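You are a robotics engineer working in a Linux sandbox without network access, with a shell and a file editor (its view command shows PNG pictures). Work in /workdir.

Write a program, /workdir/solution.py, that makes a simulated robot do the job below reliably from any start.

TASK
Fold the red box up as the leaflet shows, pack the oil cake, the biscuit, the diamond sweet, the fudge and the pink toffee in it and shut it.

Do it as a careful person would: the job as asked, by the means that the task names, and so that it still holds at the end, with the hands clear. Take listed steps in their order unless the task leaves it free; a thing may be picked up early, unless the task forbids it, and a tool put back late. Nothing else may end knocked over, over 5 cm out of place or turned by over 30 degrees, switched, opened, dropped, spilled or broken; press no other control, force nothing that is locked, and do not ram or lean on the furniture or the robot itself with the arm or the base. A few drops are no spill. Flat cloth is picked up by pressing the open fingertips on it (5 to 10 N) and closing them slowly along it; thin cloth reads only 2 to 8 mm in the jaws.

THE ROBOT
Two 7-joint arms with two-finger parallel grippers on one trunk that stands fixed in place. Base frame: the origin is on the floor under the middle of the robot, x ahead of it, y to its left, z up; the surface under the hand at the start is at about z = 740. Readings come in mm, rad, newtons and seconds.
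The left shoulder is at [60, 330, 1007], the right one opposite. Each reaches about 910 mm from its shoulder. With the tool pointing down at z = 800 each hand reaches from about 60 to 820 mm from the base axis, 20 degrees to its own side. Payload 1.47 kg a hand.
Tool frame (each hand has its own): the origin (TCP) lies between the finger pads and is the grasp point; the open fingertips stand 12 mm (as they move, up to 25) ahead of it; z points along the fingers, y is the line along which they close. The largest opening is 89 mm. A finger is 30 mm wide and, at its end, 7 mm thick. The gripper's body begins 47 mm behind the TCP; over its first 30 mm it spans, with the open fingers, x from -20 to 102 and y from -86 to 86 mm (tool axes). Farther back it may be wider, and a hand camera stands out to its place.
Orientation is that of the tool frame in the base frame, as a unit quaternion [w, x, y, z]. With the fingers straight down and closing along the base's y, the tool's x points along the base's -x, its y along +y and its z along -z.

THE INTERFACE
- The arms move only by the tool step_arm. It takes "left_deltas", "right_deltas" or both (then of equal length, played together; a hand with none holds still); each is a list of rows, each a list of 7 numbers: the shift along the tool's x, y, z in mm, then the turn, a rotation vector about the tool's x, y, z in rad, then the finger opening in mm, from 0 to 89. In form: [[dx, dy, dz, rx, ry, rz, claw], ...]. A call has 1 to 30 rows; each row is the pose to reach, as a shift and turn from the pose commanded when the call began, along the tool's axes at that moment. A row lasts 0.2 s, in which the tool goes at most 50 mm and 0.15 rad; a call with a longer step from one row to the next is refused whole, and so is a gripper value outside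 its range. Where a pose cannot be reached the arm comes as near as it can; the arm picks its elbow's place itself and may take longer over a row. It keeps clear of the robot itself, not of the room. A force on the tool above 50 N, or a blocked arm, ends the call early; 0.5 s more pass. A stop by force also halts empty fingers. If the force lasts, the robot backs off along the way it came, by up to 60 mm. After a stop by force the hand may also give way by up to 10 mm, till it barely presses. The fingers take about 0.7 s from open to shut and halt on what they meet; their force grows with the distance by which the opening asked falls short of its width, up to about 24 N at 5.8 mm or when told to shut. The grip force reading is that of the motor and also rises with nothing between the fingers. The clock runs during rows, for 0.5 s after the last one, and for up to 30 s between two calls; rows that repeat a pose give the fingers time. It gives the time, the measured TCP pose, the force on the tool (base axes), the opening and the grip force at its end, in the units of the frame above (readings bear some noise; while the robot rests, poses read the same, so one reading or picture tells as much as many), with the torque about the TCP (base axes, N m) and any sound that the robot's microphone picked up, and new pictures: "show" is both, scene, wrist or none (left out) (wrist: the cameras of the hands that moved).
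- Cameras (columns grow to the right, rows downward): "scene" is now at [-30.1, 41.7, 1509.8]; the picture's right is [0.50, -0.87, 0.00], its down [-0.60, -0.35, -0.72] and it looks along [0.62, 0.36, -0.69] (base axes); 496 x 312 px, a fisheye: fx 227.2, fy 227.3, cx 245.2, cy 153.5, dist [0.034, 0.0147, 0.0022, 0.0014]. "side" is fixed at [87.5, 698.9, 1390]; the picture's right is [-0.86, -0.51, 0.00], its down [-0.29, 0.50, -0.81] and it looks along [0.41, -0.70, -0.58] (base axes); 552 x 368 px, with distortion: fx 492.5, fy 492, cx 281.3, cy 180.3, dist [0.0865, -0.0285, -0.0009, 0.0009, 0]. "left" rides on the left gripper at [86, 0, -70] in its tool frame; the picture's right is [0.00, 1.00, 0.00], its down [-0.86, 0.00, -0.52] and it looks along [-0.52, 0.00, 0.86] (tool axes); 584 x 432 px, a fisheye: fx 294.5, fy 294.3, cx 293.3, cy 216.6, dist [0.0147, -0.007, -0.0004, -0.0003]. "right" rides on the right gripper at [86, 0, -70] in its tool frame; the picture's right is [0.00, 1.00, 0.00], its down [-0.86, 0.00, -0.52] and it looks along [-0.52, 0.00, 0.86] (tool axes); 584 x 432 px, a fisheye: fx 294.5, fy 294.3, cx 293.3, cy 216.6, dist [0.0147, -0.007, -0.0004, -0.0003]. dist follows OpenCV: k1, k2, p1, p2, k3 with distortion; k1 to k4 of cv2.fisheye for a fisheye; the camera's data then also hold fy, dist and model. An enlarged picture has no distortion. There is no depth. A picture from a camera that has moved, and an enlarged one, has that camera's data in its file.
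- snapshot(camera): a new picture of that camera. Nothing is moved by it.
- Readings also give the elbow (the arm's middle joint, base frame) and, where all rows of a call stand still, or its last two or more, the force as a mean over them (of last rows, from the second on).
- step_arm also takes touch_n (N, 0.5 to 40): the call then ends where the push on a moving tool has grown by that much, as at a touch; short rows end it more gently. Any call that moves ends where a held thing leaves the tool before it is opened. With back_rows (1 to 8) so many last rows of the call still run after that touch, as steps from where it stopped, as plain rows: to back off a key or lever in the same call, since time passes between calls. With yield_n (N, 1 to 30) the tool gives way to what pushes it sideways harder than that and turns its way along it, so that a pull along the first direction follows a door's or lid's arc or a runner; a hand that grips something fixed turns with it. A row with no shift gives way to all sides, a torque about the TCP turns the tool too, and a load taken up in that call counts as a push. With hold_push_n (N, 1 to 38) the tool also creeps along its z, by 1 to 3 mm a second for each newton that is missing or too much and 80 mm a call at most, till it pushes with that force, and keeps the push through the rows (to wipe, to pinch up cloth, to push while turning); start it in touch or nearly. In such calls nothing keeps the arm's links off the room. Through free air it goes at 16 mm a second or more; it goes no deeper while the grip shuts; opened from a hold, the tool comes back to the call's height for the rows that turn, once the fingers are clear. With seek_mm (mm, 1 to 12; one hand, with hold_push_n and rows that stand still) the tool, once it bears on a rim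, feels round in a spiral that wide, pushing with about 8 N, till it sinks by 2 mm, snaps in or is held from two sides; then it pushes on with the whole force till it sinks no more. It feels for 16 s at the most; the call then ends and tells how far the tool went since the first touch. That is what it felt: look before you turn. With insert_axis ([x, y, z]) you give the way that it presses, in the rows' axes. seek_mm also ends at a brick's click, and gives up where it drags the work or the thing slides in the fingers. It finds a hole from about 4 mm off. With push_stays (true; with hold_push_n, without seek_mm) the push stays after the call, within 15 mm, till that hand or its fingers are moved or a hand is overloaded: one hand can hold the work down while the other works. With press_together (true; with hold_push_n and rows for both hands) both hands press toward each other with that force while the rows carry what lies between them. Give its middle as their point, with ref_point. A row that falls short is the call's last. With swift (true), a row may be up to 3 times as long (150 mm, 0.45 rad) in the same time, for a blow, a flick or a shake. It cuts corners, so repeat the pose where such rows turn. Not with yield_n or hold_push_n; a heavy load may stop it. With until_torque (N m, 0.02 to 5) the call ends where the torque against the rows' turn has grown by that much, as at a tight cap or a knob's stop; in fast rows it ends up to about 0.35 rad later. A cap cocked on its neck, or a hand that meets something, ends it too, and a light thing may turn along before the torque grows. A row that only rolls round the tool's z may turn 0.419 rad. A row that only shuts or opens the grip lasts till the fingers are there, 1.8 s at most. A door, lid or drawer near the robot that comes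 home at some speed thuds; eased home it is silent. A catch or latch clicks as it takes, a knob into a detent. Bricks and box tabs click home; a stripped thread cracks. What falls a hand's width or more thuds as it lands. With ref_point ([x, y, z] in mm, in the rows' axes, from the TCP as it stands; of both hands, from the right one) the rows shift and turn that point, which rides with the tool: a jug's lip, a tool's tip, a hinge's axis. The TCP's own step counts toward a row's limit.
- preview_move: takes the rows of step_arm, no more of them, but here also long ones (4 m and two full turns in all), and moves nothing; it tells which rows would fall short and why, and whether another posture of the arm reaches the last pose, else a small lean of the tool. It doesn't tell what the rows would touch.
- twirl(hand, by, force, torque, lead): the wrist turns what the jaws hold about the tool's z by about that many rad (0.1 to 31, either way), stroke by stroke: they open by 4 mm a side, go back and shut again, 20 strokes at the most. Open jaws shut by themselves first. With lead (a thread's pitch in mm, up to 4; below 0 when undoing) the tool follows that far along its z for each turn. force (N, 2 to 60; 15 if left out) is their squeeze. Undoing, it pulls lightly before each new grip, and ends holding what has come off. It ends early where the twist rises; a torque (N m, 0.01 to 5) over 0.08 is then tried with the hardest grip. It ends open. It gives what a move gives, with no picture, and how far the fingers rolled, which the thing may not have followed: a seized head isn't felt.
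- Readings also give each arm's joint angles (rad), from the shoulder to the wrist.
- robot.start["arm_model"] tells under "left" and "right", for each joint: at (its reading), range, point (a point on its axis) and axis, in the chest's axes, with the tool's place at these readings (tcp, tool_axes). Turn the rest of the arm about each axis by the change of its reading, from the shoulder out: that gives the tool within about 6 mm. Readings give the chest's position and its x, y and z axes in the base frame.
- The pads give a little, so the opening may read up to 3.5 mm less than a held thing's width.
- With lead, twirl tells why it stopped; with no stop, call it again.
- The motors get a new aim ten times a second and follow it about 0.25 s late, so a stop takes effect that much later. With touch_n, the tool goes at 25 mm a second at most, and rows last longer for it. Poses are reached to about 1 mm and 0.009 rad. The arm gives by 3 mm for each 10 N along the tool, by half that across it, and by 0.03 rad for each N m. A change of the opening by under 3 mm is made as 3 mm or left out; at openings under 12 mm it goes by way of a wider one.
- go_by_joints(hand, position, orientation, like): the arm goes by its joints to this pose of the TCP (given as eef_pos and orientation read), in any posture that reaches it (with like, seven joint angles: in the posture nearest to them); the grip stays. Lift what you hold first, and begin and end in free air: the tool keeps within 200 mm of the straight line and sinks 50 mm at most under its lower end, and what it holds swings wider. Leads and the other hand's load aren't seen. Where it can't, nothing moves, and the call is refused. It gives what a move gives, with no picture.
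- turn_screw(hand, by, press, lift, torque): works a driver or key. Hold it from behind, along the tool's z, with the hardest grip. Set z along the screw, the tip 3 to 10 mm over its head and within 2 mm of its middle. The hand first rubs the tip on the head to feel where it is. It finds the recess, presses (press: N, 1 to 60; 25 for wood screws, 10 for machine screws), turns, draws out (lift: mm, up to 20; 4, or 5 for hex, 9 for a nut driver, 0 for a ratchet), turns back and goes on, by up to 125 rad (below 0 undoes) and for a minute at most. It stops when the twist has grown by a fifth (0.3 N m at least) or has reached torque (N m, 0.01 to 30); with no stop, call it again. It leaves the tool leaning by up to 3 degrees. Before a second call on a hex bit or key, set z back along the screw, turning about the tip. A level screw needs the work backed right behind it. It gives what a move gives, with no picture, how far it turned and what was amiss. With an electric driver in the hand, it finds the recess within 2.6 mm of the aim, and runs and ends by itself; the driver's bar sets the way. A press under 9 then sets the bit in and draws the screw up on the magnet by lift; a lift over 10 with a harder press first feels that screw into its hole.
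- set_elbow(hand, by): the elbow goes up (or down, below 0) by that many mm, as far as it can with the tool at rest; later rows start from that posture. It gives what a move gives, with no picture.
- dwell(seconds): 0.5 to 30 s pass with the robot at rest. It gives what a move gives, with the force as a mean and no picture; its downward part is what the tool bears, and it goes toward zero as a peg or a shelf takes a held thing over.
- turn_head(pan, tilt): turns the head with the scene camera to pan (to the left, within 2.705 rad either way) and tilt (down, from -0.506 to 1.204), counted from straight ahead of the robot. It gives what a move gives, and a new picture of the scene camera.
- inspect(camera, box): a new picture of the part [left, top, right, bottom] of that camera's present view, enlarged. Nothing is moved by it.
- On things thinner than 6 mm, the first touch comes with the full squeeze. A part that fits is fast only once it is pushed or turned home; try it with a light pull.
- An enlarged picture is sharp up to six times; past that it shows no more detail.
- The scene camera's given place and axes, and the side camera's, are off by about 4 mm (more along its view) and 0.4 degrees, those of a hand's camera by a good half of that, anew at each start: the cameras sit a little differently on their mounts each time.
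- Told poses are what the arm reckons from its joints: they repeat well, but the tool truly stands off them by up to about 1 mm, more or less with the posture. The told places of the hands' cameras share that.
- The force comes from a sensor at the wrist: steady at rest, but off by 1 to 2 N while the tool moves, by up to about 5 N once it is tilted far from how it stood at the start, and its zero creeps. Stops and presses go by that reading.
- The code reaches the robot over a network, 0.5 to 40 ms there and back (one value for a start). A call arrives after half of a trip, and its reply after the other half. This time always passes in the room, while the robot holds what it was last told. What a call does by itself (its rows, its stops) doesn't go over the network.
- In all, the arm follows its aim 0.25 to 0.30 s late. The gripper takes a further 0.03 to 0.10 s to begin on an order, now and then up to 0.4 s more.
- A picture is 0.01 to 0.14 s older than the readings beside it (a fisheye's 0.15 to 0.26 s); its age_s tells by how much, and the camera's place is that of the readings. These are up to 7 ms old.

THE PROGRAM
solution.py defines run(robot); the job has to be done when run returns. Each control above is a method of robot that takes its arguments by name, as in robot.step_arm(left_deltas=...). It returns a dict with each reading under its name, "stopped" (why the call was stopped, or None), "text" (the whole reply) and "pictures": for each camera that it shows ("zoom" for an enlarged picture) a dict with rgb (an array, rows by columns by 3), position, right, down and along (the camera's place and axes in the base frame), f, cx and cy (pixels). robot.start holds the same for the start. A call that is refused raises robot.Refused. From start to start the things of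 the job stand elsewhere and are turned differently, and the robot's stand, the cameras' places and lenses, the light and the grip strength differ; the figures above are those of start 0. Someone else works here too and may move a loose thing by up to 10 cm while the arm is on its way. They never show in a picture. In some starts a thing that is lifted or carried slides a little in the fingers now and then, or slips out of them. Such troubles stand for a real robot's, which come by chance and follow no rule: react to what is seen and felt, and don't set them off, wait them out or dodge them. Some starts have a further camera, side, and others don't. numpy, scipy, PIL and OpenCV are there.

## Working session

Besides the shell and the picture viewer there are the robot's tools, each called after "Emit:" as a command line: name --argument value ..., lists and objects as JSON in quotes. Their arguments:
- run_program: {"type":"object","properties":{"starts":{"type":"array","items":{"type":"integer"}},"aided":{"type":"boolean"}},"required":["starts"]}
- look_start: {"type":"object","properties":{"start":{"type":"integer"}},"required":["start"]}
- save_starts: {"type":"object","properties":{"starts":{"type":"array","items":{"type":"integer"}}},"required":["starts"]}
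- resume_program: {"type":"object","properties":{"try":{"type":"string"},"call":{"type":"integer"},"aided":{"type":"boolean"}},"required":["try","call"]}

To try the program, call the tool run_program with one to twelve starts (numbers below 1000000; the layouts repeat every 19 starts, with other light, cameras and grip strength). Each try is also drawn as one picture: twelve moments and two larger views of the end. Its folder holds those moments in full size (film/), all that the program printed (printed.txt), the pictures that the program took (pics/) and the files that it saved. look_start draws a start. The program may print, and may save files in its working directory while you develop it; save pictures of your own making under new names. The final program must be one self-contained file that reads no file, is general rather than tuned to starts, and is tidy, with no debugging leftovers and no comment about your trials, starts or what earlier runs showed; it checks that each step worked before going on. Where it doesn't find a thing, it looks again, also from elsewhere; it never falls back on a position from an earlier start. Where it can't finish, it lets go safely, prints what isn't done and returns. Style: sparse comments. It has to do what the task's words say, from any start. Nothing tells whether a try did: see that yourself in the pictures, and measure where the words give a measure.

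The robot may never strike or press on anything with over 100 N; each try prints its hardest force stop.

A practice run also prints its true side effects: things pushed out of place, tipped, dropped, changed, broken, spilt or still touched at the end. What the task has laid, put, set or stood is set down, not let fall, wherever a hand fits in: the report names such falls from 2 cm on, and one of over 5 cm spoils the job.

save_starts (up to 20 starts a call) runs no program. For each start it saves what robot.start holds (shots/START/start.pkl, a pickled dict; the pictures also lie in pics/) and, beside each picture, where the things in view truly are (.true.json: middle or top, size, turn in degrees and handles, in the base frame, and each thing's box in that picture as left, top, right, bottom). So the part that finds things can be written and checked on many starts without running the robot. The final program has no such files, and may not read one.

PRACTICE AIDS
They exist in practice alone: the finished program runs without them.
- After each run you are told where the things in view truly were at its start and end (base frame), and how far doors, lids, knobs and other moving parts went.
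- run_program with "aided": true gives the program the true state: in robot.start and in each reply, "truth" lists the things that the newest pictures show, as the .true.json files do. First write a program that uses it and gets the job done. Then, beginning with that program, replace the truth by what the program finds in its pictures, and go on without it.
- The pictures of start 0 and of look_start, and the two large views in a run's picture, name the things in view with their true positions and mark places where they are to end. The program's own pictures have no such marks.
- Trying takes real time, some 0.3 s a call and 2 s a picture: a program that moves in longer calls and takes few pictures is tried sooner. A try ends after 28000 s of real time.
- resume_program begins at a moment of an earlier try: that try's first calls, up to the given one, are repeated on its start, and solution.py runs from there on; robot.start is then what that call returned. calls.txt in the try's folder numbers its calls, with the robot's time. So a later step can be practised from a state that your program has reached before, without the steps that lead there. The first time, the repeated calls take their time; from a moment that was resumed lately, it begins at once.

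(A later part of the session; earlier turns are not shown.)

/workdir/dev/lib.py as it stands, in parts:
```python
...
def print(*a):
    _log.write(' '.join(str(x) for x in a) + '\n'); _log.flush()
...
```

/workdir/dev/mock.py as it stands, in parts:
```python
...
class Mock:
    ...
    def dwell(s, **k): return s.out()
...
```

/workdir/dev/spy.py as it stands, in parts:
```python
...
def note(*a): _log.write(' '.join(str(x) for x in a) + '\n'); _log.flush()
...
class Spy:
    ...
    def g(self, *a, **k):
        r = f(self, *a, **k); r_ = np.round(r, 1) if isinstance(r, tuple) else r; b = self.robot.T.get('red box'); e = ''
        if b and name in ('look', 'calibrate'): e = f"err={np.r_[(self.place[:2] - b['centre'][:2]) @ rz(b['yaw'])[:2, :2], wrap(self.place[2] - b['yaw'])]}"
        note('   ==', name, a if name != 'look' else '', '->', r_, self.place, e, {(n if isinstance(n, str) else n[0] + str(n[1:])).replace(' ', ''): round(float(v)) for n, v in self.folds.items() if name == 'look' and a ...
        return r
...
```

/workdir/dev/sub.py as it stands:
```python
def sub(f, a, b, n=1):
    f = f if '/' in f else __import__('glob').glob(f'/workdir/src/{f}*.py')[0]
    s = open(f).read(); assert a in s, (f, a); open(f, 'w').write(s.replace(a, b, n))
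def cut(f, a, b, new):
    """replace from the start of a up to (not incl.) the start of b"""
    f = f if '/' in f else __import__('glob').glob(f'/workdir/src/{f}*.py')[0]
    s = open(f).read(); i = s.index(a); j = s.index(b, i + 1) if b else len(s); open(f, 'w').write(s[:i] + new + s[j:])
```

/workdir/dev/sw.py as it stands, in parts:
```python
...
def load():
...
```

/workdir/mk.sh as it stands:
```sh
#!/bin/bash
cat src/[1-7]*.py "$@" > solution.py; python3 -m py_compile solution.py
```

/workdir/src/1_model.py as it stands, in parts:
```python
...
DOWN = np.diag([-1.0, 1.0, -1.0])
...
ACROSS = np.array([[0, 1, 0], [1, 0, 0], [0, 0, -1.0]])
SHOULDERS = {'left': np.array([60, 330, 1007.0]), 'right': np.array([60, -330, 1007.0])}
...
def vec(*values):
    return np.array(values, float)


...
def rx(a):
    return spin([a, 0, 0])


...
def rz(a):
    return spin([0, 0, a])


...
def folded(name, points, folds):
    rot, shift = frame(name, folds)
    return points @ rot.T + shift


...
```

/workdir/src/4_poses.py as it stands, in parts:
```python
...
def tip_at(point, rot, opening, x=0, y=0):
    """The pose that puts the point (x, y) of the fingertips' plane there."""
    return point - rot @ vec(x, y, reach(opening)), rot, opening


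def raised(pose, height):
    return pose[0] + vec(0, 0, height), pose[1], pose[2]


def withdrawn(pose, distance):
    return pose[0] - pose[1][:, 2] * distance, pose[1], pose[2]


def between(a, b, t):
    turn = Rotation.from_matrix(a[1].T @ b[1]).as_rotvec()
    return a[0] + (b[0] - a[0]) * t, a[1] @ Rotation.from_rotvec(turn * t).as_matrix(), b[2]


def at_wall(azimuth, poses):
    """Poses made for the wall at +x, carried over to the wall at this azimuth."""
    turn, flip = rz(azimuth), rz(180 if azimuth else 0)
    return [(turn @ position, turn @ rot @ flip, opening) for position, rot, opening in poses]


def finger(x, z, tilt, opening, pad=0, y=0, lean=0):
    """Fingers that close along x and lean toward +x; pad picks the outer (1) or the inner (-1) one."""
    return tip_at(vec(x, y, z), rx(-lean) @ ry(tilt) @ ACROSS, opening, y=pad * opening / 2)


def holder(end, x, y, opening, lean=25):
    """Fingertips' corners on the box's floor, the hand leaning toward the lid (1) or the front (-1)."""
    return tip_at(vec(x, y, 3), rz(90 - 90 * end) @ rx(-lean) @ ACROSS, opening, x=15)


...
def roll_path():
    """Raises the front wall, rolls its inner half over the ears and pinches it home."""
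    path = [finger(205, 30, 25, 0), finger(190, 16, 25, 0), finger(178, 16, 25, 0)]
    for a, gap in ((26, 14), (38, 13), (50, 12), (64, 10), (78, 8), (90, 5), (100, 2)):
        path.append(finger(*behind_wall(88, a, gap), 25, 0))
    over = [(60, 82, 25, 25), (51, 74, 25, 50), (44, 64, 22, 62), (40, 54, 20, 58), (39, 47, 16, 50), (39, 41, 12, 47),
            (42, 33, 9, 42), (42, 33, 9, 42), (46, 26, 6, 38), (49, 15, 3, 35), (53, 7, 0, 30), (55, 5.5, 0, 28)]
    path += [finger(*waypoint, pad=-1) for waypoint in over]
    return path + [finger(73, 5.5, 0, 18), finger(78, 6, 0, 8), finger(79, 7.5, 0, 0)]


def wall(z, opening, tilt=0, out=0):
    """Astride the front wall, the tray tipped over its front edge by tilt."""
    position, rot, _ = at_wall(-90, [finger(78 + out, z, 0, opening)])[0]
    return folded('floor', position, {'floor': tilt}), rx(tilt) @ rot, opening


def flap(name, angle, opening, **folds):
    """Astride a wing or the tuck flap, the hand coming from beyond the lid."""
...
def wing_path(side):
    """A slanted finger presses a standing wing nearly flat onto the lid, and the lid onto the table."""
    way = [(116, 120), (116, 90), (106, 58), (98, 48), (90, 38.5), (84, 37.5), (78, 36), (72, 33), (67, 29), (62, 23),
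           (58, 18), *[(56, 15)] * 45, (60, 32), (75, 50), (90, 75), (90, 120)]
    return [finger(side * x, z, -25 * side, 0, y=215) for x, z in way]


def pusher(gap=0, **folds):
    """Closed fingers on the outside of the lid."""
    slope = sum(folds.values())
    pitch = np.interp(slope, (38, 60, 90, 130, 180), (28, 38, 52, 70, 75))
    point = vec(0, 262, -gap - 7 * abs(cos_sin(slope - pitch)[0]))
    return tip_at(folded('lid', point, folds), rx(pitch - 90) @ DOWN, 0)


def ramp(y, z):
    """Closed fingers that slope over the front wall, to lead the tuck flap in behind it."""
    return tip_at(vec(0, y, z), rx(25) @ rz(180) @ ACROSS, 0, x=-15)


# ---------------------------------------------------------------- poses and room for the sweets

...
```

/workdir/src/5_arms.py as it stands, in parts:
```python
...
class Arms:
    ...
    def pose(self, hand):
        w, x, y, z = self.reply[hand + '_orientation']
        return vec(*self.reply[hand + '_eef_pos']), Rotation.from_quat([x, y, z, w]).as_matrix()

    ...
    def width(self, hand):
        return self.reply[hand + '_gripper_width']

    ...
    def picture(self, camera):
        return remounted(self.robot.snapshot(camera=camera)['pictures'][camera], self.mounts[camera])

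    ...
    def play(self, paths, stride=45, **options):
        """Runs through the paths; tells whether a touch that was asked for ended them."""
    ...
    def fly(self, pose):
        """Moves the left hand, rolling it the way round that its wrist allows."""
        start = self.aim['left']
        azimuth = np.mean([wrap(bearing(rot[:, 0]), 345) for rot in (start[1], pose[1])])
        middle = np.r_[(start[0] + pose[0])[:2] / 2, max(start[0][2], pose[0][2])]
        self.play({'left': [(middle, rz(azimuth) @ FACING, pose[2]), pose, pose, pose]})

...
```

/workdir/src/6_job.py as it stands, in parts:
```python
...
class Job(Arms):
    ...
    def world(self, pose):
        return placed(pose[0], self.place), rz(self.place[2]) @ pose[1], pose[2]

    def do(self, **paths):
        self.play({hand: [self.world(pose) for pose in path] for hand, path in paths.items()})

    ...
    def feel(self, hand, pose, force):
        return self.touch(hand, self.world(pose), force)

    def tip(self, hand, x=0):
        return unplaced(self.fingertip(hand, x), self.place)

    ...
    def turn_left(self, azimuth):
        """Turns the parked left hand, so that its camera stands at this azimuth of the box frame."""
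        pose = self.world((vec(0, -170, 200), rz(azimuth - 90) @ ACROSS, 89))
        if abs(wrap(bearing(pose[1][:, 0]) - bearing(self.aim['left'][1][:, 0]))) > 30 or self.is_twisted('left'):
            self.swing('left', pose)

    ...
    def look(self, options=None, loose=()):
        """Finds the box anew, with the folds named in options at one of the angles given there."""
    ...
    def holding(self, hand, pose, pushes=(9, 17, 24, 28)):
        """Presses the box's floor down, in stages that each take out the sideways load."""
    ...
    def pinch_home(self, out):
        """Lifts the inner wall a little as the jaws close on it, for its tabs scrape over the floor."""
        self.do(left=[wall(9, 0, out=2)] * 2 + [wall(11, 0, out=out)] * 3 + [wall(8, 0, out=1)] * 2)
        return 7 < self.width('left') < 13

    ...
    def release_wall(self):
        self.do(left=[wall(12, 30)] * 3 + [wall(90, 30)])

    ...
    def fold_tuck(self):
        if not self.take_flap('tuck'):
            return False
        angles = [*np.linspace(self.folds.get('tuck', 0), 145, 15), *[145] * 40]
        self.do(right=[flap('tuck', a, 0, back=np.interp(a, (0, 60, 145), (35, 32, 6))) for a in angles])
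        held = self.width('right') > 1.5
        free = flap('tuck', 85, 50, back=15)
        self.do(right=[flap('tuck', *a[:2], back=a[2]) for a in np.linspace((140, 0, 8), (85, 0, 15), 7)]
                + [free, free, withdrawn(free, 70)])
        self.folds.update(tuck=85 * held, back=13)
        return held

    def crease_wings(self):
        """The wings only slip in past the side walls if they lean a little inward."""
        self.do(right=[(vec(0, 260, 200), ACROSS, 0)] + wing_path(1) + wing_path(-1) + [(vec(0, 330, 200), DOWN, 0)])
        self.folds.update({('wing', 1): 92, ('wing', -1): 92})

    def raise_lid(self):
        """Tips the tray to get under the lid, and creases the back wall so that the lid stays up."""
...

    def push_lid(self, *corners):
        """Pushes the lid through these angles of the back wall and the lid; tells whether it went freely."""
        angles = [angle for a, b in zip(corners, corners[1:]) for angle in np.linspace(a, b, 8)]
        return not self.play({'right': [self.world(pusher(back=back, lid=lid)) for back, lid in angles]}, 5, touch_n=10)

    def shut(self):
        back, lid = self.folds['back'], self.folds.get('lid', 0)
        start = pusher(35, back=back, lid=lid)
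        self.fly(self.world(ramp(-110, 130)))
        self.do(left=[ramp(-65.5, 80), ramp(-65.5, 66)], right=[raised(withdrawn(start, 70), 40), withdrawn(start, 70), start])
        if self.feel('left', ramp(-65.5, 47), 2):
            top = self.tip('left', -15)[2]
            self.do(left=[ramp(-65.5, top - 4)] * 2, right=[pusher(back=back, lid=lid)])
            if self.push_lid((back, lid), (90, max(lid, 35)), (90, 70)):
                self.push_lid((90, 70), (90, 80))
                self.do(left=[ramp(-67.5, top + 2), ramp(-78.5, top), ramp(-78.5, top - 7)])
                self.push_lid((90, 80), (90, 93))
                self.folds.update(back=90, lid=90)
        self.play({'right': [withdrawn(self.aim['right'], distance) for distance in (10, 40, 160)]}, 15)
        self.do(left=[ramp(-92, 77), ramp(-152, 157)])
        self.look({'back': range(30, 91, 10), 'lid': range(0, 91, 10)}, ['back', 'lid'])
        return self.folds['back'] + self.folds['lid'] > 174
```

```bash
cd /workdir && cat > /tmp/s.py <<'EOF'
import pickle, glob
for f in sorted(glob.glob('runs/05[789]*/data.pkl')):
    d = pickle.load(open(f,'rb')); out=[]
    for e in d:
        if 'overview' in e['where'] and 'fold_tray' in e['where']:
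            T=e['all']; g=lambda n: round(T['red box '+n]['now'],1) if 'red box '+n in T else None
            k=[w for w in e['where'] if w in('fold_side','fold_ear','lift_front','roll_front')]
            if k: out.append(f"{k[0][5:8]} {g('right side'):.0f}/{g('left side'):.0f}")
    print(f[5:16], ' | '.join(out))
EOF
python3 /tmp/s.py; W=170 ./L 059_start2 'fold_side|fold_ear|RS=|LS=' | head -60
```

```text
057_start0/ sid 90/0 | sid 90/89 | ear 90/87 | ear 90/86
057_start1/ sid 89/0 | sid 89/87 | ear 89/85 | ear 86/85 | ear 86/85 | ear 86/85 | fro 85/85 | fro 90/90
057_start17 sid 88/0 | sid 88/89 | ear 88/88 | ear 84/88 | ear 84/88 | ear 85/88 | fro 85/86 | fro 90/90
057_start7/ sid 87/0 | sid 87/88 | ear 87/86 | ear 85/86 | ear 85/85 | ear 85/85 | fro 85/85 | fro 90/90
058_start0/ sid 90/0 | sid 90/88 | ear 90/85 | ear 87/85 | ear 87/84 | ear 90/84 | ear 88/84 | fro 88/71 | fro 86/71 | fro 90/90
058_start7/ sid 94/0 | sid 94/88 | ear 91/86 | ear 94/86 | ear 87/86 | ear 87/86 | ear 92/86 | ear 87/86 | fro 86/85 | fro 90/90
059_start2/ sid 88/0 | sid 88/87 | ear 88/85 | ear 85/85 | ear 85/85 | ear 85/85 | fro 84/84 | fro 88/88 | fro 88/88
059_start3/ sid 89/0 | sid 88/88 | ear 88/87 | ear 84/87 | ear 84/87 | ear 85/87 | fro 85/86 | fro 90/90
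059_start5/ 
059_start6/ sid 88/0 | sid 88/88 | ear 88/86 | ear 86/86 | ear 86/85 | ear 87/85 | fro 86/84 | fro 90/90
059_start8/ sid 94/0 | sid 94/87 | ear 90/86 | ear 94/86 | ear 87/86 | ear 87/87 | ear 92/87 | ear 86/87 | fro 85/85 | fro 90/90
059_start9/ sid 94/0 | sid 94/88 | ear 91/86 | ear 88/86 | ear 88/87 | ear 92/87 | ear 88/87 | fro 87/85 | fro 90/90
[31] 53.7 fold_side<g  |l F=[-0.1  0.4  0.3] w=40.3 |r F=[-0.2  0.2  0.2] w=0.0
[33] 56.6 holding<fold_side  |r F=[2.8 1.8 9.3] w=0.0
[34] 58.1 holding<fold_side  |r F=[ 1.7  1.7 17.6] w=0.0
[35] 59.6 holding<fold_side  |r F=[ 1.9  1.  25.5] w=0.0
[36] 61.1 holding<fold_side  |r F=[ 2.1  1.3 30.3] w=0.0
[42] 69.8 arc<lift_side  |l F=[11.3  0.1  0.2] w=42.5 gf=5.9 ERR=[-10.8  -1.4  -2.4] RS=23
[43] 71.7 arc<lift_side  |l F=[11.7 -4.4  7.4] w=42.8 gf=6.3 RS=49
[44] 72.8 lift_side<fold_side  |l F=[ 0.   0.2 -0.1] w=40.3 RS=20
[45] 78.8 fold_side<g  |l F=[ 8.3 -5.5 13.6] w=0.0 RS=147 RFE=-28 RBE=-28
[46] 84.5 fold_side<g  |l F=[ 7.2 -4.2 12.3] w=0.0 RFE=-31 RBE=-31
[47] 90.4 fold_side<g  |l F=[0.  0.4 0.2] w=0.0 RS=88 RFE=-15 RBE=-15
[48] 91.3 fold_side<g  |l F=[-0.2  0.3  0.1] w=40.0
[49] 92.8 holding<fold_side  |r F=[-0.4  0.3 -0.2] w=0.0 ERR=[-3.3 -2.5  5. ]
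   == fold_side (1,) -> True [ 467.1 -233.2  187.2]   
[53] 102.0 fold_side<g  |l F=[0.1 0.8 0.2] w=0.0 |r F=[ 0.   0.2 -0.4] w=40.0
[55] 104.7 holding<fold_side  |l F=[ 1.  -2.1  8. ] w=0.0
[56] 106.3 holding<fold_side  |l F=[ 1.4 -4.7 15. ] w=0.0
[57] 107.8 holding<fold_side  |l F=[ 1.6 -5.9 22.5] w=0.0
[58] 109.3 holding<fold_side  |l F=[ 1.2 -4.  27.8] w=0.0
[62] 114.5 bite<g  |r F=[-11.7   0.4  -0.3] w=42.1 gf=6.0 LS=3
[63] 116.8 arc<lift_side  |r F=[-9.   1.   0.1] w=41.8 gf=4.4 LS=32
[64] 118.8 arc<lift_side  |r F=[-0.2  0.1  0. ] w=40.0 <red box [466.0, -240.0, 741.0] -173.0 0> LS=17
[65] 119.9 lift_side<fold_side  |r F=[-0.1  0.1 -0.4] w=40.0
[66] 125.8 fold_side<g  |r F=[-3.4  0.9 14.6] w=0.0 LS=146 LBE=-27 LFE=-27
[67] 131.6 fold_side<g  |r F=[-2.6  0.8 13.3] w=0.0
[68] 138.1 fold_side<g  |r F=[-0.2  0.2 -0.4] w=0.0 LS=87 LFE=-13 LBE=-13
[69] 138.8 fold_side<g  |r F=[-0.2  0.3 -0.4] w=40.0
[70] 140.3 holding<fold_side  |l F=[0.2 1.2 0.2] w=0.0 ERR=[-0.2  4.2 -5.2]
   == fold_side (-1,) -> True [ 467.2 -236.7  187.3]   
[73] 145.7 fold_ear<g  |l F=[-0.1  0.9  0.4] w=59.8 |r F=[-0.4  0.1 -0.3] w=24.5
[75] 148.5 holding<fold_ear  |l F=[ 0.9 -2.   8.2] w=60.5 gf=1.8
[76] 150.0 holding<fold_ear  |l F=[ 1.6 -4.6 15.4] w=61.9 gf=5.2
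[77] 151.6 holding<fold_ear  |l F=[ 2.  -5.5 22.5] w=63.4 gf=8.5
[78] 156.1 fold_ear<g  |r F=[-0.  -0.1  0. ] w=25.9 LBE=153
[79] 160.4 fold_ear<g  |r F=[-0.5  0.3 -0.6] w=56.2 LBE=85 LS=85
[80] 161.6 holding<fold_ear  |l F=[0.3 0.9 0.3] w=59.8 left-tool
[81] 162.3 holding<fold_ear  |l F=[0.3 1.2 0.3] w=59.8
   == fold_ear (-1, 1) -> True [ 467.9 -238.5  187.4]   
[84] 167.1 fold_ear<g  |l F=[-0.1  0.9  0.3] w=60.1 |r F=[-0.4 -0.1 -0.3] w=23.8 ERRrot=[-5. 12. -0.]
[86] 169.8 holding<fold_ear  |l F=[ 0.8 -1.9  8. ] w=60.5 gf=1.3
[87] 171.4 holding<fold_ear  |l F=[ 2.1 -4.3 15.2] w=61.9 gf=5.0
[88] 172.9 holding<fold_ear  |l F=[ 2.  -5.2 22.4] w=63.4 gf=9.0
[89] 176.6 fold_ear<g  |r F=[-0.8  0.2 -0.1] w=25.2 RBE=154
[90] 180.9 fold_ear<g  |r F=[-0.4  0.1 -0.5] w=56.2 RBE=84
[91] 182.2 holding<fold_ear  |l F=[0.1 1.  0.4] w=59.8 left-tool
[92] 183.0 holding<fold_ear  |l F=[-0.1  0.8  0.7] w=60.1
   == fold_ear (1, 1) -> True [ 469.1 -241.2  187.4]   
[96] 192.8 fold_ear<g  |l F=[0.  1.  0.4] w=23.8 |r F=[-0.3 -0.1 -0.6] w=60.1 ERRrot=[-3. 12.  0.]
[98] 195.6 holding<fold_ear  |r F=[1.2 2.8 8.2] w=61.2 gf=3.4
[99] 197.1 holding<fold_ear  |r F=[ 2.1  0.9 17.7] w=62.3 gf=6.3
[100] 198.6 holding<fold_ear  |r F=[ 1.1  1.  25.6] w=63.7 gf=9.0
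[101] 202.3 fold_ear<g  |l F=[0.4 0.1 0.6] w=25.9 LFE=150
[102] 206.0 fold_ear<g  |l F=[0.  0.9 0.6] w=56.2 LFE=82
[103] 207.1 holding<fold_ear  |r F=[-0.4  0.1 -0.8] w=60.1 left-tool
[104] 208.0 holding<fold_ear  |r F=[-0.1  0.  -0.6] w=60.1
   == fold_ear (-1, -1) -> True [ 468.5 -240.7  187.5]   
[107] 213.9 fold_ear<g  |l F=[-0.1  0.5  0.6] w=23.8 |r F=[-0.4  0.1 -0.6] w=60.1
[109] 216.6 holding<fold_ear  |r F=[1.5 1.7 9.3] w=60.8 gf=2.6
[110] 218.2 holding<fold_ear  |r F=[ 2.8  0.9 18.2] w=61.9 gf=6.1
[111] 219.7 holding<fold_ear  |r F=[ 2.3  1.2 25.5] w=63.7 gf=9.5
```

```bash
cd /workdir && cat > /tmp/ed.py <<'EOF'
import sys; sys.path.insert(0,'dev')
from sub import *
sub('4', '''(116, 120), (116, 90), (106, 58), (98, 48), (90, 38.5), (84, 37.5), (78, 36), (72, 33), (67, 29), (62, 23),
           (58, 18), *[(56, 15)] * 45''', '''(116, 120), (116, 90), (109, 58), (104, 45), (99, 38), (90, 37), (84, 36.5), (78, 35), (72, 32), (67, 28.5),
           (62, 23), (58, 18), *[(56, 15)] * 45''')
cut('6', "        self.do(left=[ramp(-65.5, 80)", "        self.play({'right': [withdrawn(self.aim['right'], distance)", '''        self.do(left=[ramp(-74, 80), ramp(-74, 63)], right=[raised(withdrawn(start, 70), 40), withdrawn(start, 70), start])
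        if self.feel('left', ramp(-74, 45), 2):
            top = self.tip('left', -15)[2]
            self.do(left=[ramp(-74, top - 4)] * 2, right=[pusher(back=back, lid=lid)])
            if self.push_lid((back, lid), (90, max(lid, 35)), (90, 66)):
                self.do(left=[ramp(-73, top + 3), ramp(-69, top + 4), ramp(-65, top + 5)])
                self.push_lid((90, 66), (90, 80))
                self.do(left=[ramp(-67.5, top + 6), ramp(-78.5, top + 4), ramp(-78.5, top - 3)])
                self.push_lid((90, 80), (90, 93))
                self.folds.update(back=90, lid=90)
''')
EOF
python3 /tmp/ed.py
cat > dev/r1.py <<'EOF'


def trace(self):
    note('   ', [round(self.robot.T['red box ' + k]['now']) for k in ('front wall', 'wall top', 'inner wall', 'right side', 'left side', 'right front ear', 'left front ear')], self.tip('left'))


def run(robot):
    self = Job(robot)
    for hand in SHOULDERS:
        self.aim[hand] = (*self.pose(hand), 89)
    if robot.start['time'] > 400:
        self.place, self.folds = vec(450, -132, 180), {('side', 1): 90, ('ear', 1, 1): 82, ('ear', 1, -1): 82, ('side', -1): 90, ('ear', -1, 1): 82, ('ear', -1, -1): 82, 'front': 90, 'top': 90, 'inner': 90, ('wing', 1): 72, ('wing', -1): 72, 'tuck': 85, 'back': 13}
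        self.mounts['left'] = np.array([2.032, 0.21, 2.67, -0.028, -0.14, 0.192])
        self.aim['left'] = self.world(wall(12, 0))
        self.do(right=[(vec(0, 260, 200), ACROSS, 0)])
        for side in (1, -1):
            path = wing_path(side)
            for part in (path[:5], path[5:7], path[7:9], path[9:13], path[13:50], path[56:]):
                self.do(right=part)
        self.do(right=[(vec(0, 330, 200), DOWN, 0)])
        self.folds.update({('wing', 1): 92, ('wing', -1): 92})
        self.raise_lid()
        self.release_wall()
        self.look({'back': range(0, 71, 10)}, ['back'])
        self.shut()
        self.robot.dwell(seconds=20)
        self.picture('left')
    else:
        self.place, self.folds = vec(469.2, -240.4, 187.2), {('side', 1): 85, ('ear', 1, 1): 82, ('ear', 1, -1): 82, ('side', -1): 85, ('ear', -1, 1): 82, ('ear', -1, -1): 82, 'front': 22, 'top': 5, 'inner': 5}
        hold, path = holder(1, 0, 35, 50), at_wall(-90, roll_path())
        over = VARIANT
        path = path[:10] + at_wall(-90, [finger(*w, pad=-1) for w in over]) + path[-3:]
        self.turn_left(180)
        self.do(right=[raised(hold, 70), raised(hold, 4)], left=[raised(path[0], 80), path[0]])
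        with self.holding('right', hold):
            self.do(left=path[:10])
            for p in path[10:]:
                self.do(left=[p])
                trace(self)
            self.pinch_home(4); trace(self)
            self.do(left=[wall(8, 12)] * 2 + [wall(8, 70, out=-22)] * 4)
            self.do(left=[wall(90, 70, out=-22)]); trace(self)

VARIANT = [(60, 82, 25, 25), (51, 74, 25, 50), (44, 64, 22, 62), (47, 57, 20, 52), (48, 50, 18, 46), (47, 43, 15, 44), (46, 38, 12, 42),
            (46, 33, 9, 40), (48, 26, 6, 38), (49, 15, 3, 35), (53, 7, 0, 30), (55, 5.5, 0, 28)]
EOF
./mk.sh dev/r1.py dev/spy.py
```

```text
(no output)
```

Emit:
resume_program --try "059_start8" --call 208 --aided true

```text
start 8: the program ran to its end; ended at 575 s after 45 calls; force stops 0; side effects: none; picture: runs/062_start8/film.png
truly, at the start (base frame, mm): red box middle [477.0, -192.0, 741.0], turned -124.0 degrees; oil cake middle [556.0, 83.0, 762.0], turned -104.0 degrees; red box inside top [479.0, -193.0, 743.0], turned -124.0 degrees; biscuit middle [614.0, 143.0, 756.0], turned -104.0 degrees; diamond sweet middle [636.0, 63.0, 756.0], turned -96.0 degrees; fudge middle [693.0, 123.0, 758.0], turned -20.0 degrees; pink toffee middle [715.0, 43.0, 757.0], turned -111.0 degrees; red box right side middle [417.0, -280.0, 741.0], turned to -0.0 degrees (shut 90.0, open 0.0); red box right back ear middle [505.0, -340.0, 741.0], turned to 0.0 degrees (shut 90.0, open 0.0); red box right front ear middle [329.0, -220.0, 741.0], turned to -0.0 degrees (shut 90.0, open 0.0); red box front wall middle [389.0, -132.0, 741.0], turned to -0.0 degrees (shut 90.0, open 0.0); red box back wall middle [566.0, -252.0, 741.0], turned to -0.0 degrees (shut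 90.0, open 0.0); cotton wick middle [445.0, 252.0, 757.0], turned 90.0 degrees; cotton wick middle [395.0, 252.0, 757.0], turned 90.0 degrees; cotton wick middle [495.0, 252.0, 757.0], turned 90.0 degrees; red box wall top middle [366.0, -116.0, 741.0], turned to -0.0 degrees (shut 90.0, open 0.0)
truly, at the end (base frame, mm): red box middle [453.0, -133.0, 741.0], turned 180.0 degrees; oil cake middle [556.0, 83.0, 762.0], turned -104.0 degrees; red box inside top [453.0, -135.0, 743.0], turned 180.0 degrees; biscuit middle [614.0, 143.0, 756.0], turned -104.0 degrees; diamond sweet middle [636.0, 63.0, 756.0], turned -96.0 degrees; fudge middle [693.0, 123.0, 758.0], turned -20.0 degrees; pink toffee middle [715.0, 43.0, 757.0], turned -111.0 degrees; red box lid flap middle [453.0, -208.0, 930.0], turned to 85.8 degrees (shut 90.0, open 0.0); red box right lid wing middle [377.0, -218.0, 856.0], turned to 90.7 degrees (shut 90.0, open 0.0); red box lid middle [453.0, -238.0, 855.0], turned to 48.0 degrees (shut 90.0, open 0.0); red box left lid wing middle [529.0, -218.0, 856.0], turned to 93.0 degrees (shut 90.0, open 0.0); red box right side middle [372.0, -133.0, 767.0], turned to 90.3 degrees (shut 90.0, open 0.0); red box right back ear middle [400.0, -212.0, 766.0], turned to 87.3 degrees (shut 90.0, open 0.0); red box wall top middle [453.0, -54.0, 792.0], turned to 87.0 degrees (shut 90.0, open 0.0); red box back wall middle [453.0, -231.0, 761.0], turned to 49.0 degrees (shut 90.0, open 0.0); red box inner wall middle [453.0, -58.0, 767.0], turned to 92.2 degrees (shut 90.0, open 0.0)
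truly, parts that move: red box right side turns from 90 (shut) to 0 (open) degrees: -0 at the start, -0 to 90.3 on the way, 90.3 at the end; red box right back ear turns from 90 (shut) to 0 (open) degrees: 0 at the start, 0 to 87.3 on the way, 87.3 at the end; red box right front ear turns from 90 (shut) to 0 (open) degrees: -0 at the start, -0 to -0 on the way, -0 at the end; red box front wall turns from 90 (shut) to 0 (open) degrees: -0 at the start, -0 to 90.2 on the way, 89.4 at the end; red box back wall turns from 90 (shut) to 0 (open) degrees: -0 at the start, -0 to 49 on the way, 49 at the end; red box wall top turns from 90 (shut) to 0 (open) degrees: -0 at the start, -0 to 88.7 on the way, 87 at the end; red box inner wall turns from 90 (shut) to 0 (open) degrees: 91.9 at the start, 91.9 to 92.2 on the way, 92.2 at the end; red box left front ear turns from 90 (shut) to 0 (open) degrees: 89.6 at the start, 89.6 to 89.7 on the way, 89.6 at the end
```

Emit:
resume_program --try "059_start2" --call 134 --aided true

```text
start 2: the program ran to its end; ended at 297 s after 28 calls; force stops 0; side effects: none; picture: runs/063_start2/film.png
truly, at the start (base frame, mm): red box middle [536.0, -229.0, 741.0], turned -166.0 degrees; oil cake middle [587.0, 89.0, 762.0], turned 80.0 degrees; red box inside top [536.0, -231.0, 743.0], turned -166.0 degrees; biscuit middle [535.0, 25.0, 756.0], turned 80.0 degrees; diamond sweet middle [507.0, 103.0, 756.0], turned 88.0 degrees; fudge middle [454.0, 39.0, 758.0], turned 164.0 degrees; pink toffee middle [426.0, 117.0, 757.0], turned 73.0 degrees; red box right front ear middle [407.0, -150.0, 741.0], turned to -0.0 degrees (shut 90.0, open 0.0); red box front wall middle [511.0, -125.0, 741.0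], turned to -0.0 degrees (shut 90.0, open 0.0); red box wall top middle [504.0, -98.0, 741.0], turned to -0.0 degrees (shut 90.0, open 0.0); red box right side middle [432.0, -254.0, 741.0], turned to -0.0 degrees (shut 90.0, open 0.0); red box inner wall middle [497.0, -71.0, 741.0], turned to 0.0 degrees (shut 90.0, open 0.0); cotton wick middle [445.0, 252.0, 757.0], turned 90.0 degrees; cotton wick middle [395.0, 252.0, 757.0], turned 90.0 degrees; cotton wick middle [495.0, 252.0, 757.0], turned 90.0 degrees; red box left front ear middle [614.0, -100.0, 741.0], turned to -0.0 degrees (shut 90.0, open 0.0)
truly, at the end (base frame, mm): red box middle [469.0, -241.0, 741.0], turned -173.0 degrees; oil cake middle [587.0, 89.0, 762.0], turned 80.0 degrees; red box inside top [469.0, -242.0, 743.0], turned -173.0 degrees; biscuit middle [535.0, 25.0, 756.0], turned 80.0 degrees; diamond sweet middle [507.0, 103.0, 756.0], turned 88.0 degrees; fudge middle [454.0, 39.0, 758.0], turned 164.0 degrees; pink toffee middle [426.0, 117.0, 757.0], turned 73.0 degrees; red box wall top middle [459.0, -163.0, 792.0], turned to 80.5 degrees (shut 90.0, open 0.0); red box right back ear middle [426.0, -328.0, 766.0], turned to 84.0 degrees (shut 90.0, open 0.0); red box left back ear middle [532.0, -314.0, 767.0], turned to 85.1 degrees (shut 90.0, open 0.0); red box inner wall middle [459.0, -167.0, 768.0], turned to 98.5 degrees (shut 90.0, open 0.0); red box front wall middle [458.0, -160.0, 767.0], turned to 89.5 degrees (shut 90.0, open 0.0); red box right side middle [388.0, -251.0, 767.0], turned to 90.0 degrees (shut 90.0, open 0.0); red box left side middle [550.0, -230.0, 767.0], turned to 90.0 degrees (shut 90.0, open 0.0); red box back wall middle [483.0, -346.0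, 741.0], turned to -0.0 degrees (shut 90.0, open 0.0); red box left front ear middle [510.0, -156.0, 767.0], turned to 89.6 degrees (shut 90.0, open 0.0)
truly, parts that move: red box right front ear turns from 90 (shut) to 0 (open) degrees: -0 at the start, -0 to 103.5 on the way, 89.6 at the end; red box front wall turns from 90 (shut) to 0 (open) degrees: -0 at the start, -0 to 92 on the way, 89.5 at the end; red box wall top turns from 90 (shut) to 0 (open) degrees: -0 at the start, -0 to 97.7 on the way, 80.5 at the end; red box right side turns from 90 (shut) to 0 (open) degrees: -0 at the start, -0 to 90.2 on the way, 90 at the end; red box inner wall turns from 90 (shut) to 0 (open) degrees: 0 at the start, 0 to 100 on the way, 98.5 at the end; red box left front ear turns from 90 (shut) to 0 (open) degrees: -0 at the start, -0 to 104.3 on the way, 89.6 at the end; red box lid turns from 90 (shut) to 0 (open) degrees: -0 at the start, -0 to -0 on the way, -0 at the end; red box left back ear turns from 90 (shut) to 0 (open) degrees: 85.1 at the start, 85.1 to 85.1 on the way, 85.1 at the end
```

```bash
cd /workdir; W=150 ./L 062_start8 '.' | grep -v 'raise_lid\|tip_tray'; W=100 ./L 063_start2 '.' | tail -n +7 | paste - - | cut -c1-200
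```

```text
[1] 452.9 run  |r F=[-0.   0.6  0.3] w=0.0 IW=92 FW=90 WT=89 LFE=90 RS=90 LS=89 LF=86 RBE=86 LBE=83
[2] 455.0 run  |r F=[0.6 0.4 0.2] w=0.0 RLW=81
[3] 456.0 run  |r F=[1.5 1.  0.1] w=0.0 RLW=100
[4] 457.0 run  |r F=[1.4 1.3 0.8] w=0.0 RLW=115
[5] 458.4 run  |r F=[1.1 0.5 3.5] w=0.0 RLW=153
[6] 462.7 run  |r F=[1.  0.4 3.3] w=0.0
[7] 466.9 run  |r F=[0.9 0.4 3.1] w=0.0
[8] 468.7 run  |r F=[-0.3  0.4  0. ] w=0.0 RLW=91
[9] 471.5 run  |r F=[-0.2  0.3  1. ] w=0.0 LLW=74
[10] 472.4 run  |r F=[-1.6  1.   5.5] w=0.0 LLW=89
[11] 473.4 run  |r F=[1.1 1.3 9.4] w=0.0 LLW=109
[12] 474.8 run  |r F=[-0.7 -0.5  4. ] w=0.0 LLW=156
[13] 479.2 run  |r F=[-0.6 -0.4  3.7] w=0.0
[14] 483.3 run  |r F=[-0.7 -0.3  3.5] w=0.0
[15] 485.1 run  |r F=[-0.2  0.6  0.3] w=0.0 LLW=93
[16] 488.1 run  |r F=[-0.1  0.3  0. ] w=0.0
[24] 505.7 release_wall<run  |l F=[-0.3 -0.2  0.2] w=30.4
[25] 508.3 overview<look  |r F=[-0.6  0.6  0.2] w=88.9 BW=39
[26] 510.4 fly<view  |l F=[-0.1  0.8  0.6] w=88.9
[27]  picture<view snapshot
   == look  -> None [ 451.3 -130.   180.2] err=[-0.3 -1.   0.2] {'back': 41} [0.88]
[28] 514.2 fly<shut  |l F=[-0.4  0.4  0.5] w=0.0
[29] 517.0 shut<g  |l F=[0.2 0.4 0.6] w=0.0 |r F=[-0.3  0.6  0.2] w=0.0
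[30] 518.6 touch<shut  |l F=[-0.2  0.4  0.6] w=0.0
[31] 519.6 shut<g  |l F=[1.  0.1 6.4] w=0.0 |r F=[-0.7  0.6 -0.3] w=0.0
[32] 525.6 push_lid<shut  |r F=[-0.4  0.6  0.1] w=0.0 L=4
[33] 531.4 push_lid<shut  |r F=[-0.8  1.4  0.6] w=0.0 L=27
[34] 537.1 push_lid<shut  |r F=[-0.7  0.8  1. ] w=0.0 L=66
[35] 538.3 shut<g  |l F=[ 0.2 -0.8 -1.1] w=0.0 LF=91
[36] 540.5 push_lid<shut  |r F=[-1.   1.7  2.1] w=0.0 LF=107 L=79
[37] 541.6 shut<g  |l F=[-0.2  0.7  0.3] w=0.0 LF=96
[38] 543.8 push_lid<shut  |r F=[0.6 1.1 3.5] w=0.0 LF=88 L=92
[39] 546.6 shut<g  |r F=[-0.1  0.7  0.4] w=0.0 L=48
[40] 548.0 shut<g  |l F=[0.  0.7 0. ] w=0.0
[41] 550.5 overview<look  |r F=[-0.5  0.5  0.2] w=88.9
[42] 554.1 fly<view  |l F=[-0.2  0.6  0.4] w=88.9 BW=49
[43]  picture<view snapshot
   == look  -> None [ 453.5 -131.   179.9] err=[-0.5 -2.  -0.1] {'back': 50, 'lid': 46} [0.96]
   == shut () -> False [ 453.5 -131.   179.9]   
[44] 574.9 run dwell
[45]  picture<run snapshot
real 231
[7] 273.8 run  |l F=[-0.1 -1.9  0.2] w=0.0 IW=9 WT=16 FW=91 RFE=92	[8] 274.6 run  |l F=[ 0.1 -0.8  4. ] w=24.8 IW=14 WT=24
    [91, 24, 14, 82, 82, 94, 82] [  0.3 -71.   79.4]	[9] 275.3 run  |l F=[-0.1 -0.3  3.9] w=50.4 gf=1.3 WT=38 RFE=104 LFE=104
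    [92, 38, 15, 82, 82, 104, 104] [ -0.1 -72.9  66.3]	[10] 276.0 run  |l F=[-0.5 -0.7  3.1] w=62.3 gf=1.4 WT=56
    [92, 56, 15, 82, 82, 103, 104] [  0.  -72.4  54.5]	[11] 277.3 run  |l F=[-0.4  1.7  4.9] w=52.6 gf=2.0 WT=64 RFE=100 LFE=99
    [90, 64, 16, 84, 82, 100, 99] [  0.2 -69.   51.9]	[12] 278.5 run  |l F=[-0.2  0.9  4.1] w=46.8 gf=1.6 WT=77 FW=87 RFE=95 LFE=95 RS=87
    [87, 77, 17, 87, 82, 95, 95] [  0.2 -67.8  46.3]	[13] 279.8 run  |l F=[-0.3  0.5  3. ] w=43.9 WT=91 RFE=90 LFE=91
    [88, 91, 15, 89, 82, 90, 91] [ -0.1 -66.3  39. ]	[14] 280.5 run  |l F=[-0.5 -0.   3.7] w=41.0 WT=96 RS=90
    [89, 96, 15, 90, 82, 91, 92] [  0.1 -65.5  36.3]	[15] 281.2 run  |l F=[-0.4  0.1  4.4] w=41.0 IW=18
    [89, 98, 18, 90, 82, 92, 92] [  0.3 -64.3  33.3]	[16] 282.5 run  |l F=[-0.1  0.9  4.2] w=38.5 IW=30
    [89, 98, 30, 90, 82, 91, 91] [ -0.1 -64.6  27.4]	[17] 283.2 run  |l F=[-0.4 -0.3  4.5] w=35.3 gf=2.1 IW=43 FW=90
    [90, 98, 43, 90, 82, 90, 90] [ -0.4 -64.8  17.5]	[18] 284.7 run  |l F=[-1.8  0.7 -0.4] w=29.9 gf=2.7 left-tool IW=55
[19] 285.4 run  |l F=[-0.6 -0.2  3.6] w=29.9 gf=2.8	    [90, 97, 56, 90, 82, 90, 90] [  0.1 -67.4   9.6]
[20] 286.7 run  |l F=[ 0.1 -1.4  4.4] w=28.1 gf=2.7 IW=58	    [90, 97, 58, 90, 82, 90, 90] [ -0.2 -68.4   8.3]
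[21] 287.9 run  |l F=[-0.3  0.8  3.9] w=23.0 gf=14.0 IW=73 WT=90	    [89, 90, 73, 90, 82, 90, 90] [ -0.4 -71.    8.1]
[22] 289.4 run  |l F=[-1.  -0.2  3.3] w=9.4 HEARD click, click IW=100 WT=80	    [90, 80, 100, 90, 82, 90, 90] [ -0.2 -77.8   7.6]
[23] 290.1 run  |l F=[-2.   2.7  0.9] w=9.4	    [90, 80, 100, 90, 82, 90, 90] [ -0.2 -77.8   7.7]
[24] 292.0 pinch_home<run  |l F=[ 0.6 -0.2  1.3] w=9.7	    [90, 80, 100, 90, 82, 90, 90] [  0.6 -78.8   7.7]
[25] 293.8 run  |l F=[-0.3  0.3 -0.1] w=70.6	[26] 294.7 run  |l F=[-1.4 -1.1 -3.4] w=70.6 LS=90
    [90, 80, 98, 90, 90, 90, 90] [  0.7 -57.8  86.6]	[27] 295.8 holding<run  |r F=[-0.3  0.2 -0.7] w=50.0 left-tool
[28] 296.7 holding<run  |r F=[-0.5  1.6 -0.8] w=50.0	real 70
```

```bash
cd /workdir && W=150 ./L 059_start8 '.' | grep -A8 '== fold_wing (-1'; cat > /tmp/ed.py <<'EOF'
import sys; sys.path.insert(0,'dev')
from sub import *
sub('4', '''(44, 64, 22, 62), (40, 54, 20, 58), (39, 47, 16, 50), (39, 41, 12, 47),
            (42, 33, 9, 42), (42, 33, 9, 42), (46, 26, 6, 38),''', '''(44, 64, 22, 62), (47, 57, 20, 52), (48, 50, 18, 46), (47, 43, 15, 44),
            (46, 38, 12, 42), (46, 33, 9, 40), (48, 26, 6, 38),''')
cut('4', "def ramp(y, z):", "# ---------------------------------------------------------------- poses and room", '''def guide(y, z, lean=25):
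    """Closed fingers that slope over the front wall, their upper corner at this point."""
    return tip_at(vec(0, y, z), rx(lean) @ rz(180) @ ACROSS, 0, x=-15)


def tucking_path():
    """Around the tuck flap of the nearly shut lid, and inward with it."""
    arc = [folded('tuck', vec(0, 315, 0), {'back': 90, 'lid': 62, 'tuck': a}) for a in np.linspace(30, 104, 12)]
    return [guide(-80, 68), guide(-112, 80), guide(-125, 112, 35), guide(-105, 138, 40)] + [guide(*p[1:], 40) for p in arc]


''')
cut('6', "    def push_lid(", None, '''    def push_lid(self, start, end, *guides):
        """Pushes the lid between these angles of back wall and lid, the left hand along; tells whether it went freely."""
        paths = {'right': [pusher(back=back, lid=lid) for back, lid in np.linspace(start, end, 8)]}
        if guides:
            paths['left'] = [between(*guides, t) for t in np.linspace(0, 1, 8)]
        return not self.play({hand: [*map(self.world, path)] for hand, path in paths.items()}, 5, touch_n=10)

    def tuck_in(self):
        """Leads the tuck flap down behind the front wall, against which it then springs and holds the lid."""
        path = tucking_path()
        self.do(left=path)
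        if self.push_lid((90, 62), (90, 75), path[-1], guide(-65, 64)) and self.push_lid((90, 75), (90, 80)):
            self.do(left=[guide(-67.5, 65), guide(-78.5, 62), guide(-78.5, 55)])
            return self.push_lid((90, 80), (90, 93))
        return False

    def shut(self):
        back, lid = self.folds['back'], self.folds.get('lid', 0)
        start, upright = pusher(35, back=back, lid=lid), (90, max(lid, 35))
        self.fly(self.world(guide(-110, 130)))
        self.do(left=[guide(-76, 80), guide(-76, 63)], right=[raised(withdrawn(start, 70), 40), withdrawn(start, 70), start])
        if self.feel('left', guide(-76, 45), 2):
            self.do(left=[raised(guide(-76, self.tip('left', -15)[2]), -4)] * 2, right=[pusher(back=back, lid=lid)])
            if self.push_lid((back, lid), upright) and self.push_lid(upright, (90, 62)) and self.tuck_in():
                self.robot.dwell(seconds=8)
                self.folds.update(back=90, lid=90)
        self.play({'right': [withdrawn(self.aim['right'], distance) for distance in (10, 40, 160)]}, 15)
        self.do(left=[guide(-100, 77), guide(-152, 157)])
        self.look({'back': range(30, 91, 10), 'lid': range(0, 91, 10)}, ['back', 'lid'])
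        return self.folds['back'] + self.folds['lid'] > 174


''')
cut('6', "        angles = [*np.linspace(self.folds.get('tuck', 0), 145, 15)", "    def crease_wings", '''        angles = [*np.linspace(self.folds.get('tuck', 0), 105, 11), *[105] * 25]
        self.do(right=[flap('tuck', a, 0, back=np.interp(a, (0, 60, 105), (35, 32, 18))) for a in angles])
        held = self.width('right') > 1.5
        free = flap('tuck', 62, 50, back=24)
        self.do(right=[flap('tuck', *a[:2], back=a[2]) for a in np.linspace((100, 0, 19), (62, 0, 24), 6)]
                + [free, free, withdrawn(free, 70)])
        self.folds.update(tuck=60 * held, back=22)
        return held

''')
EOF
python3 /tmp/ed.py
cat > dev/r1.py <<'EOF'


def run(robot):
    self = Job(robot)
    for hand in SHOULDERS:
        self.aim[hand] = (*self.pose(hand), 89)
    self.place, self.folds = vec(450, -132, 180), {('side', 1): 90, ('ear', 1, 1): 82, ('ear', 1, -1): 82, ('side', -1): 90, ('ear', -1, 1): 82, ('ear', -1, -1): 82, 'front': 90, 'top': 90, 'inner': 90, ('wing', 1): 72, ('wing', -1): 72, 'back': 32}
    self.mounts['left'] = np.array([2.032, 0.21, 2.67, -0.028, -0.14, 0.192])
    self.aim['left'] = self.world(wall(12, 0))
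    self.fold_tuck()
    self.picture('left')
    self.crease_wings()
    self.raise_lid()
    self.release_wall()
    self.look({'back': range(0, 71, 10)}, ['back'])
    self.shut()
    self.robot.dwell(seconds=20)
    self.picture('left')
EOF
./mk.sh dev/r1.py dev/spy.py
```

```text
   == fold_wing (-1,) -> True [ 450. -132.  180.]   
[203] 430.9 take_flap<fold_tuck  |r F=[-0.8  0.3  0. ] w=88.9
[204] 433.2 take_flap<fold_tuck  |r F=[-0.4 -0.5 -0.4] w=2.9 L=0
[205] 438.0 fold_tuck<g  |r F=[ 0.4 -2.2 -0.3] w=3.3 LF=144
[206] 442.5 fold_tuck<g  |r F=[ 0.1 -2.4 -0.4] w=3.3
[207] 447.1 fold_tuck<g  |r F=[ 0.2 -2.3 -0.5] w=2.9
[208] 449.9 fold_tuck<g  |r F=[-0.2  0.3  0.5] w=49.9 LF=86
   == fold_tuck () -> True [ 450. -132.  180.]   
[209] 455.7 crease_wings<fold_lid  |r F=[3.6 2.5 0.9] w=0.0 <red box [459.0, -129.0, 742.0] -177.0 0> RLW=118
```

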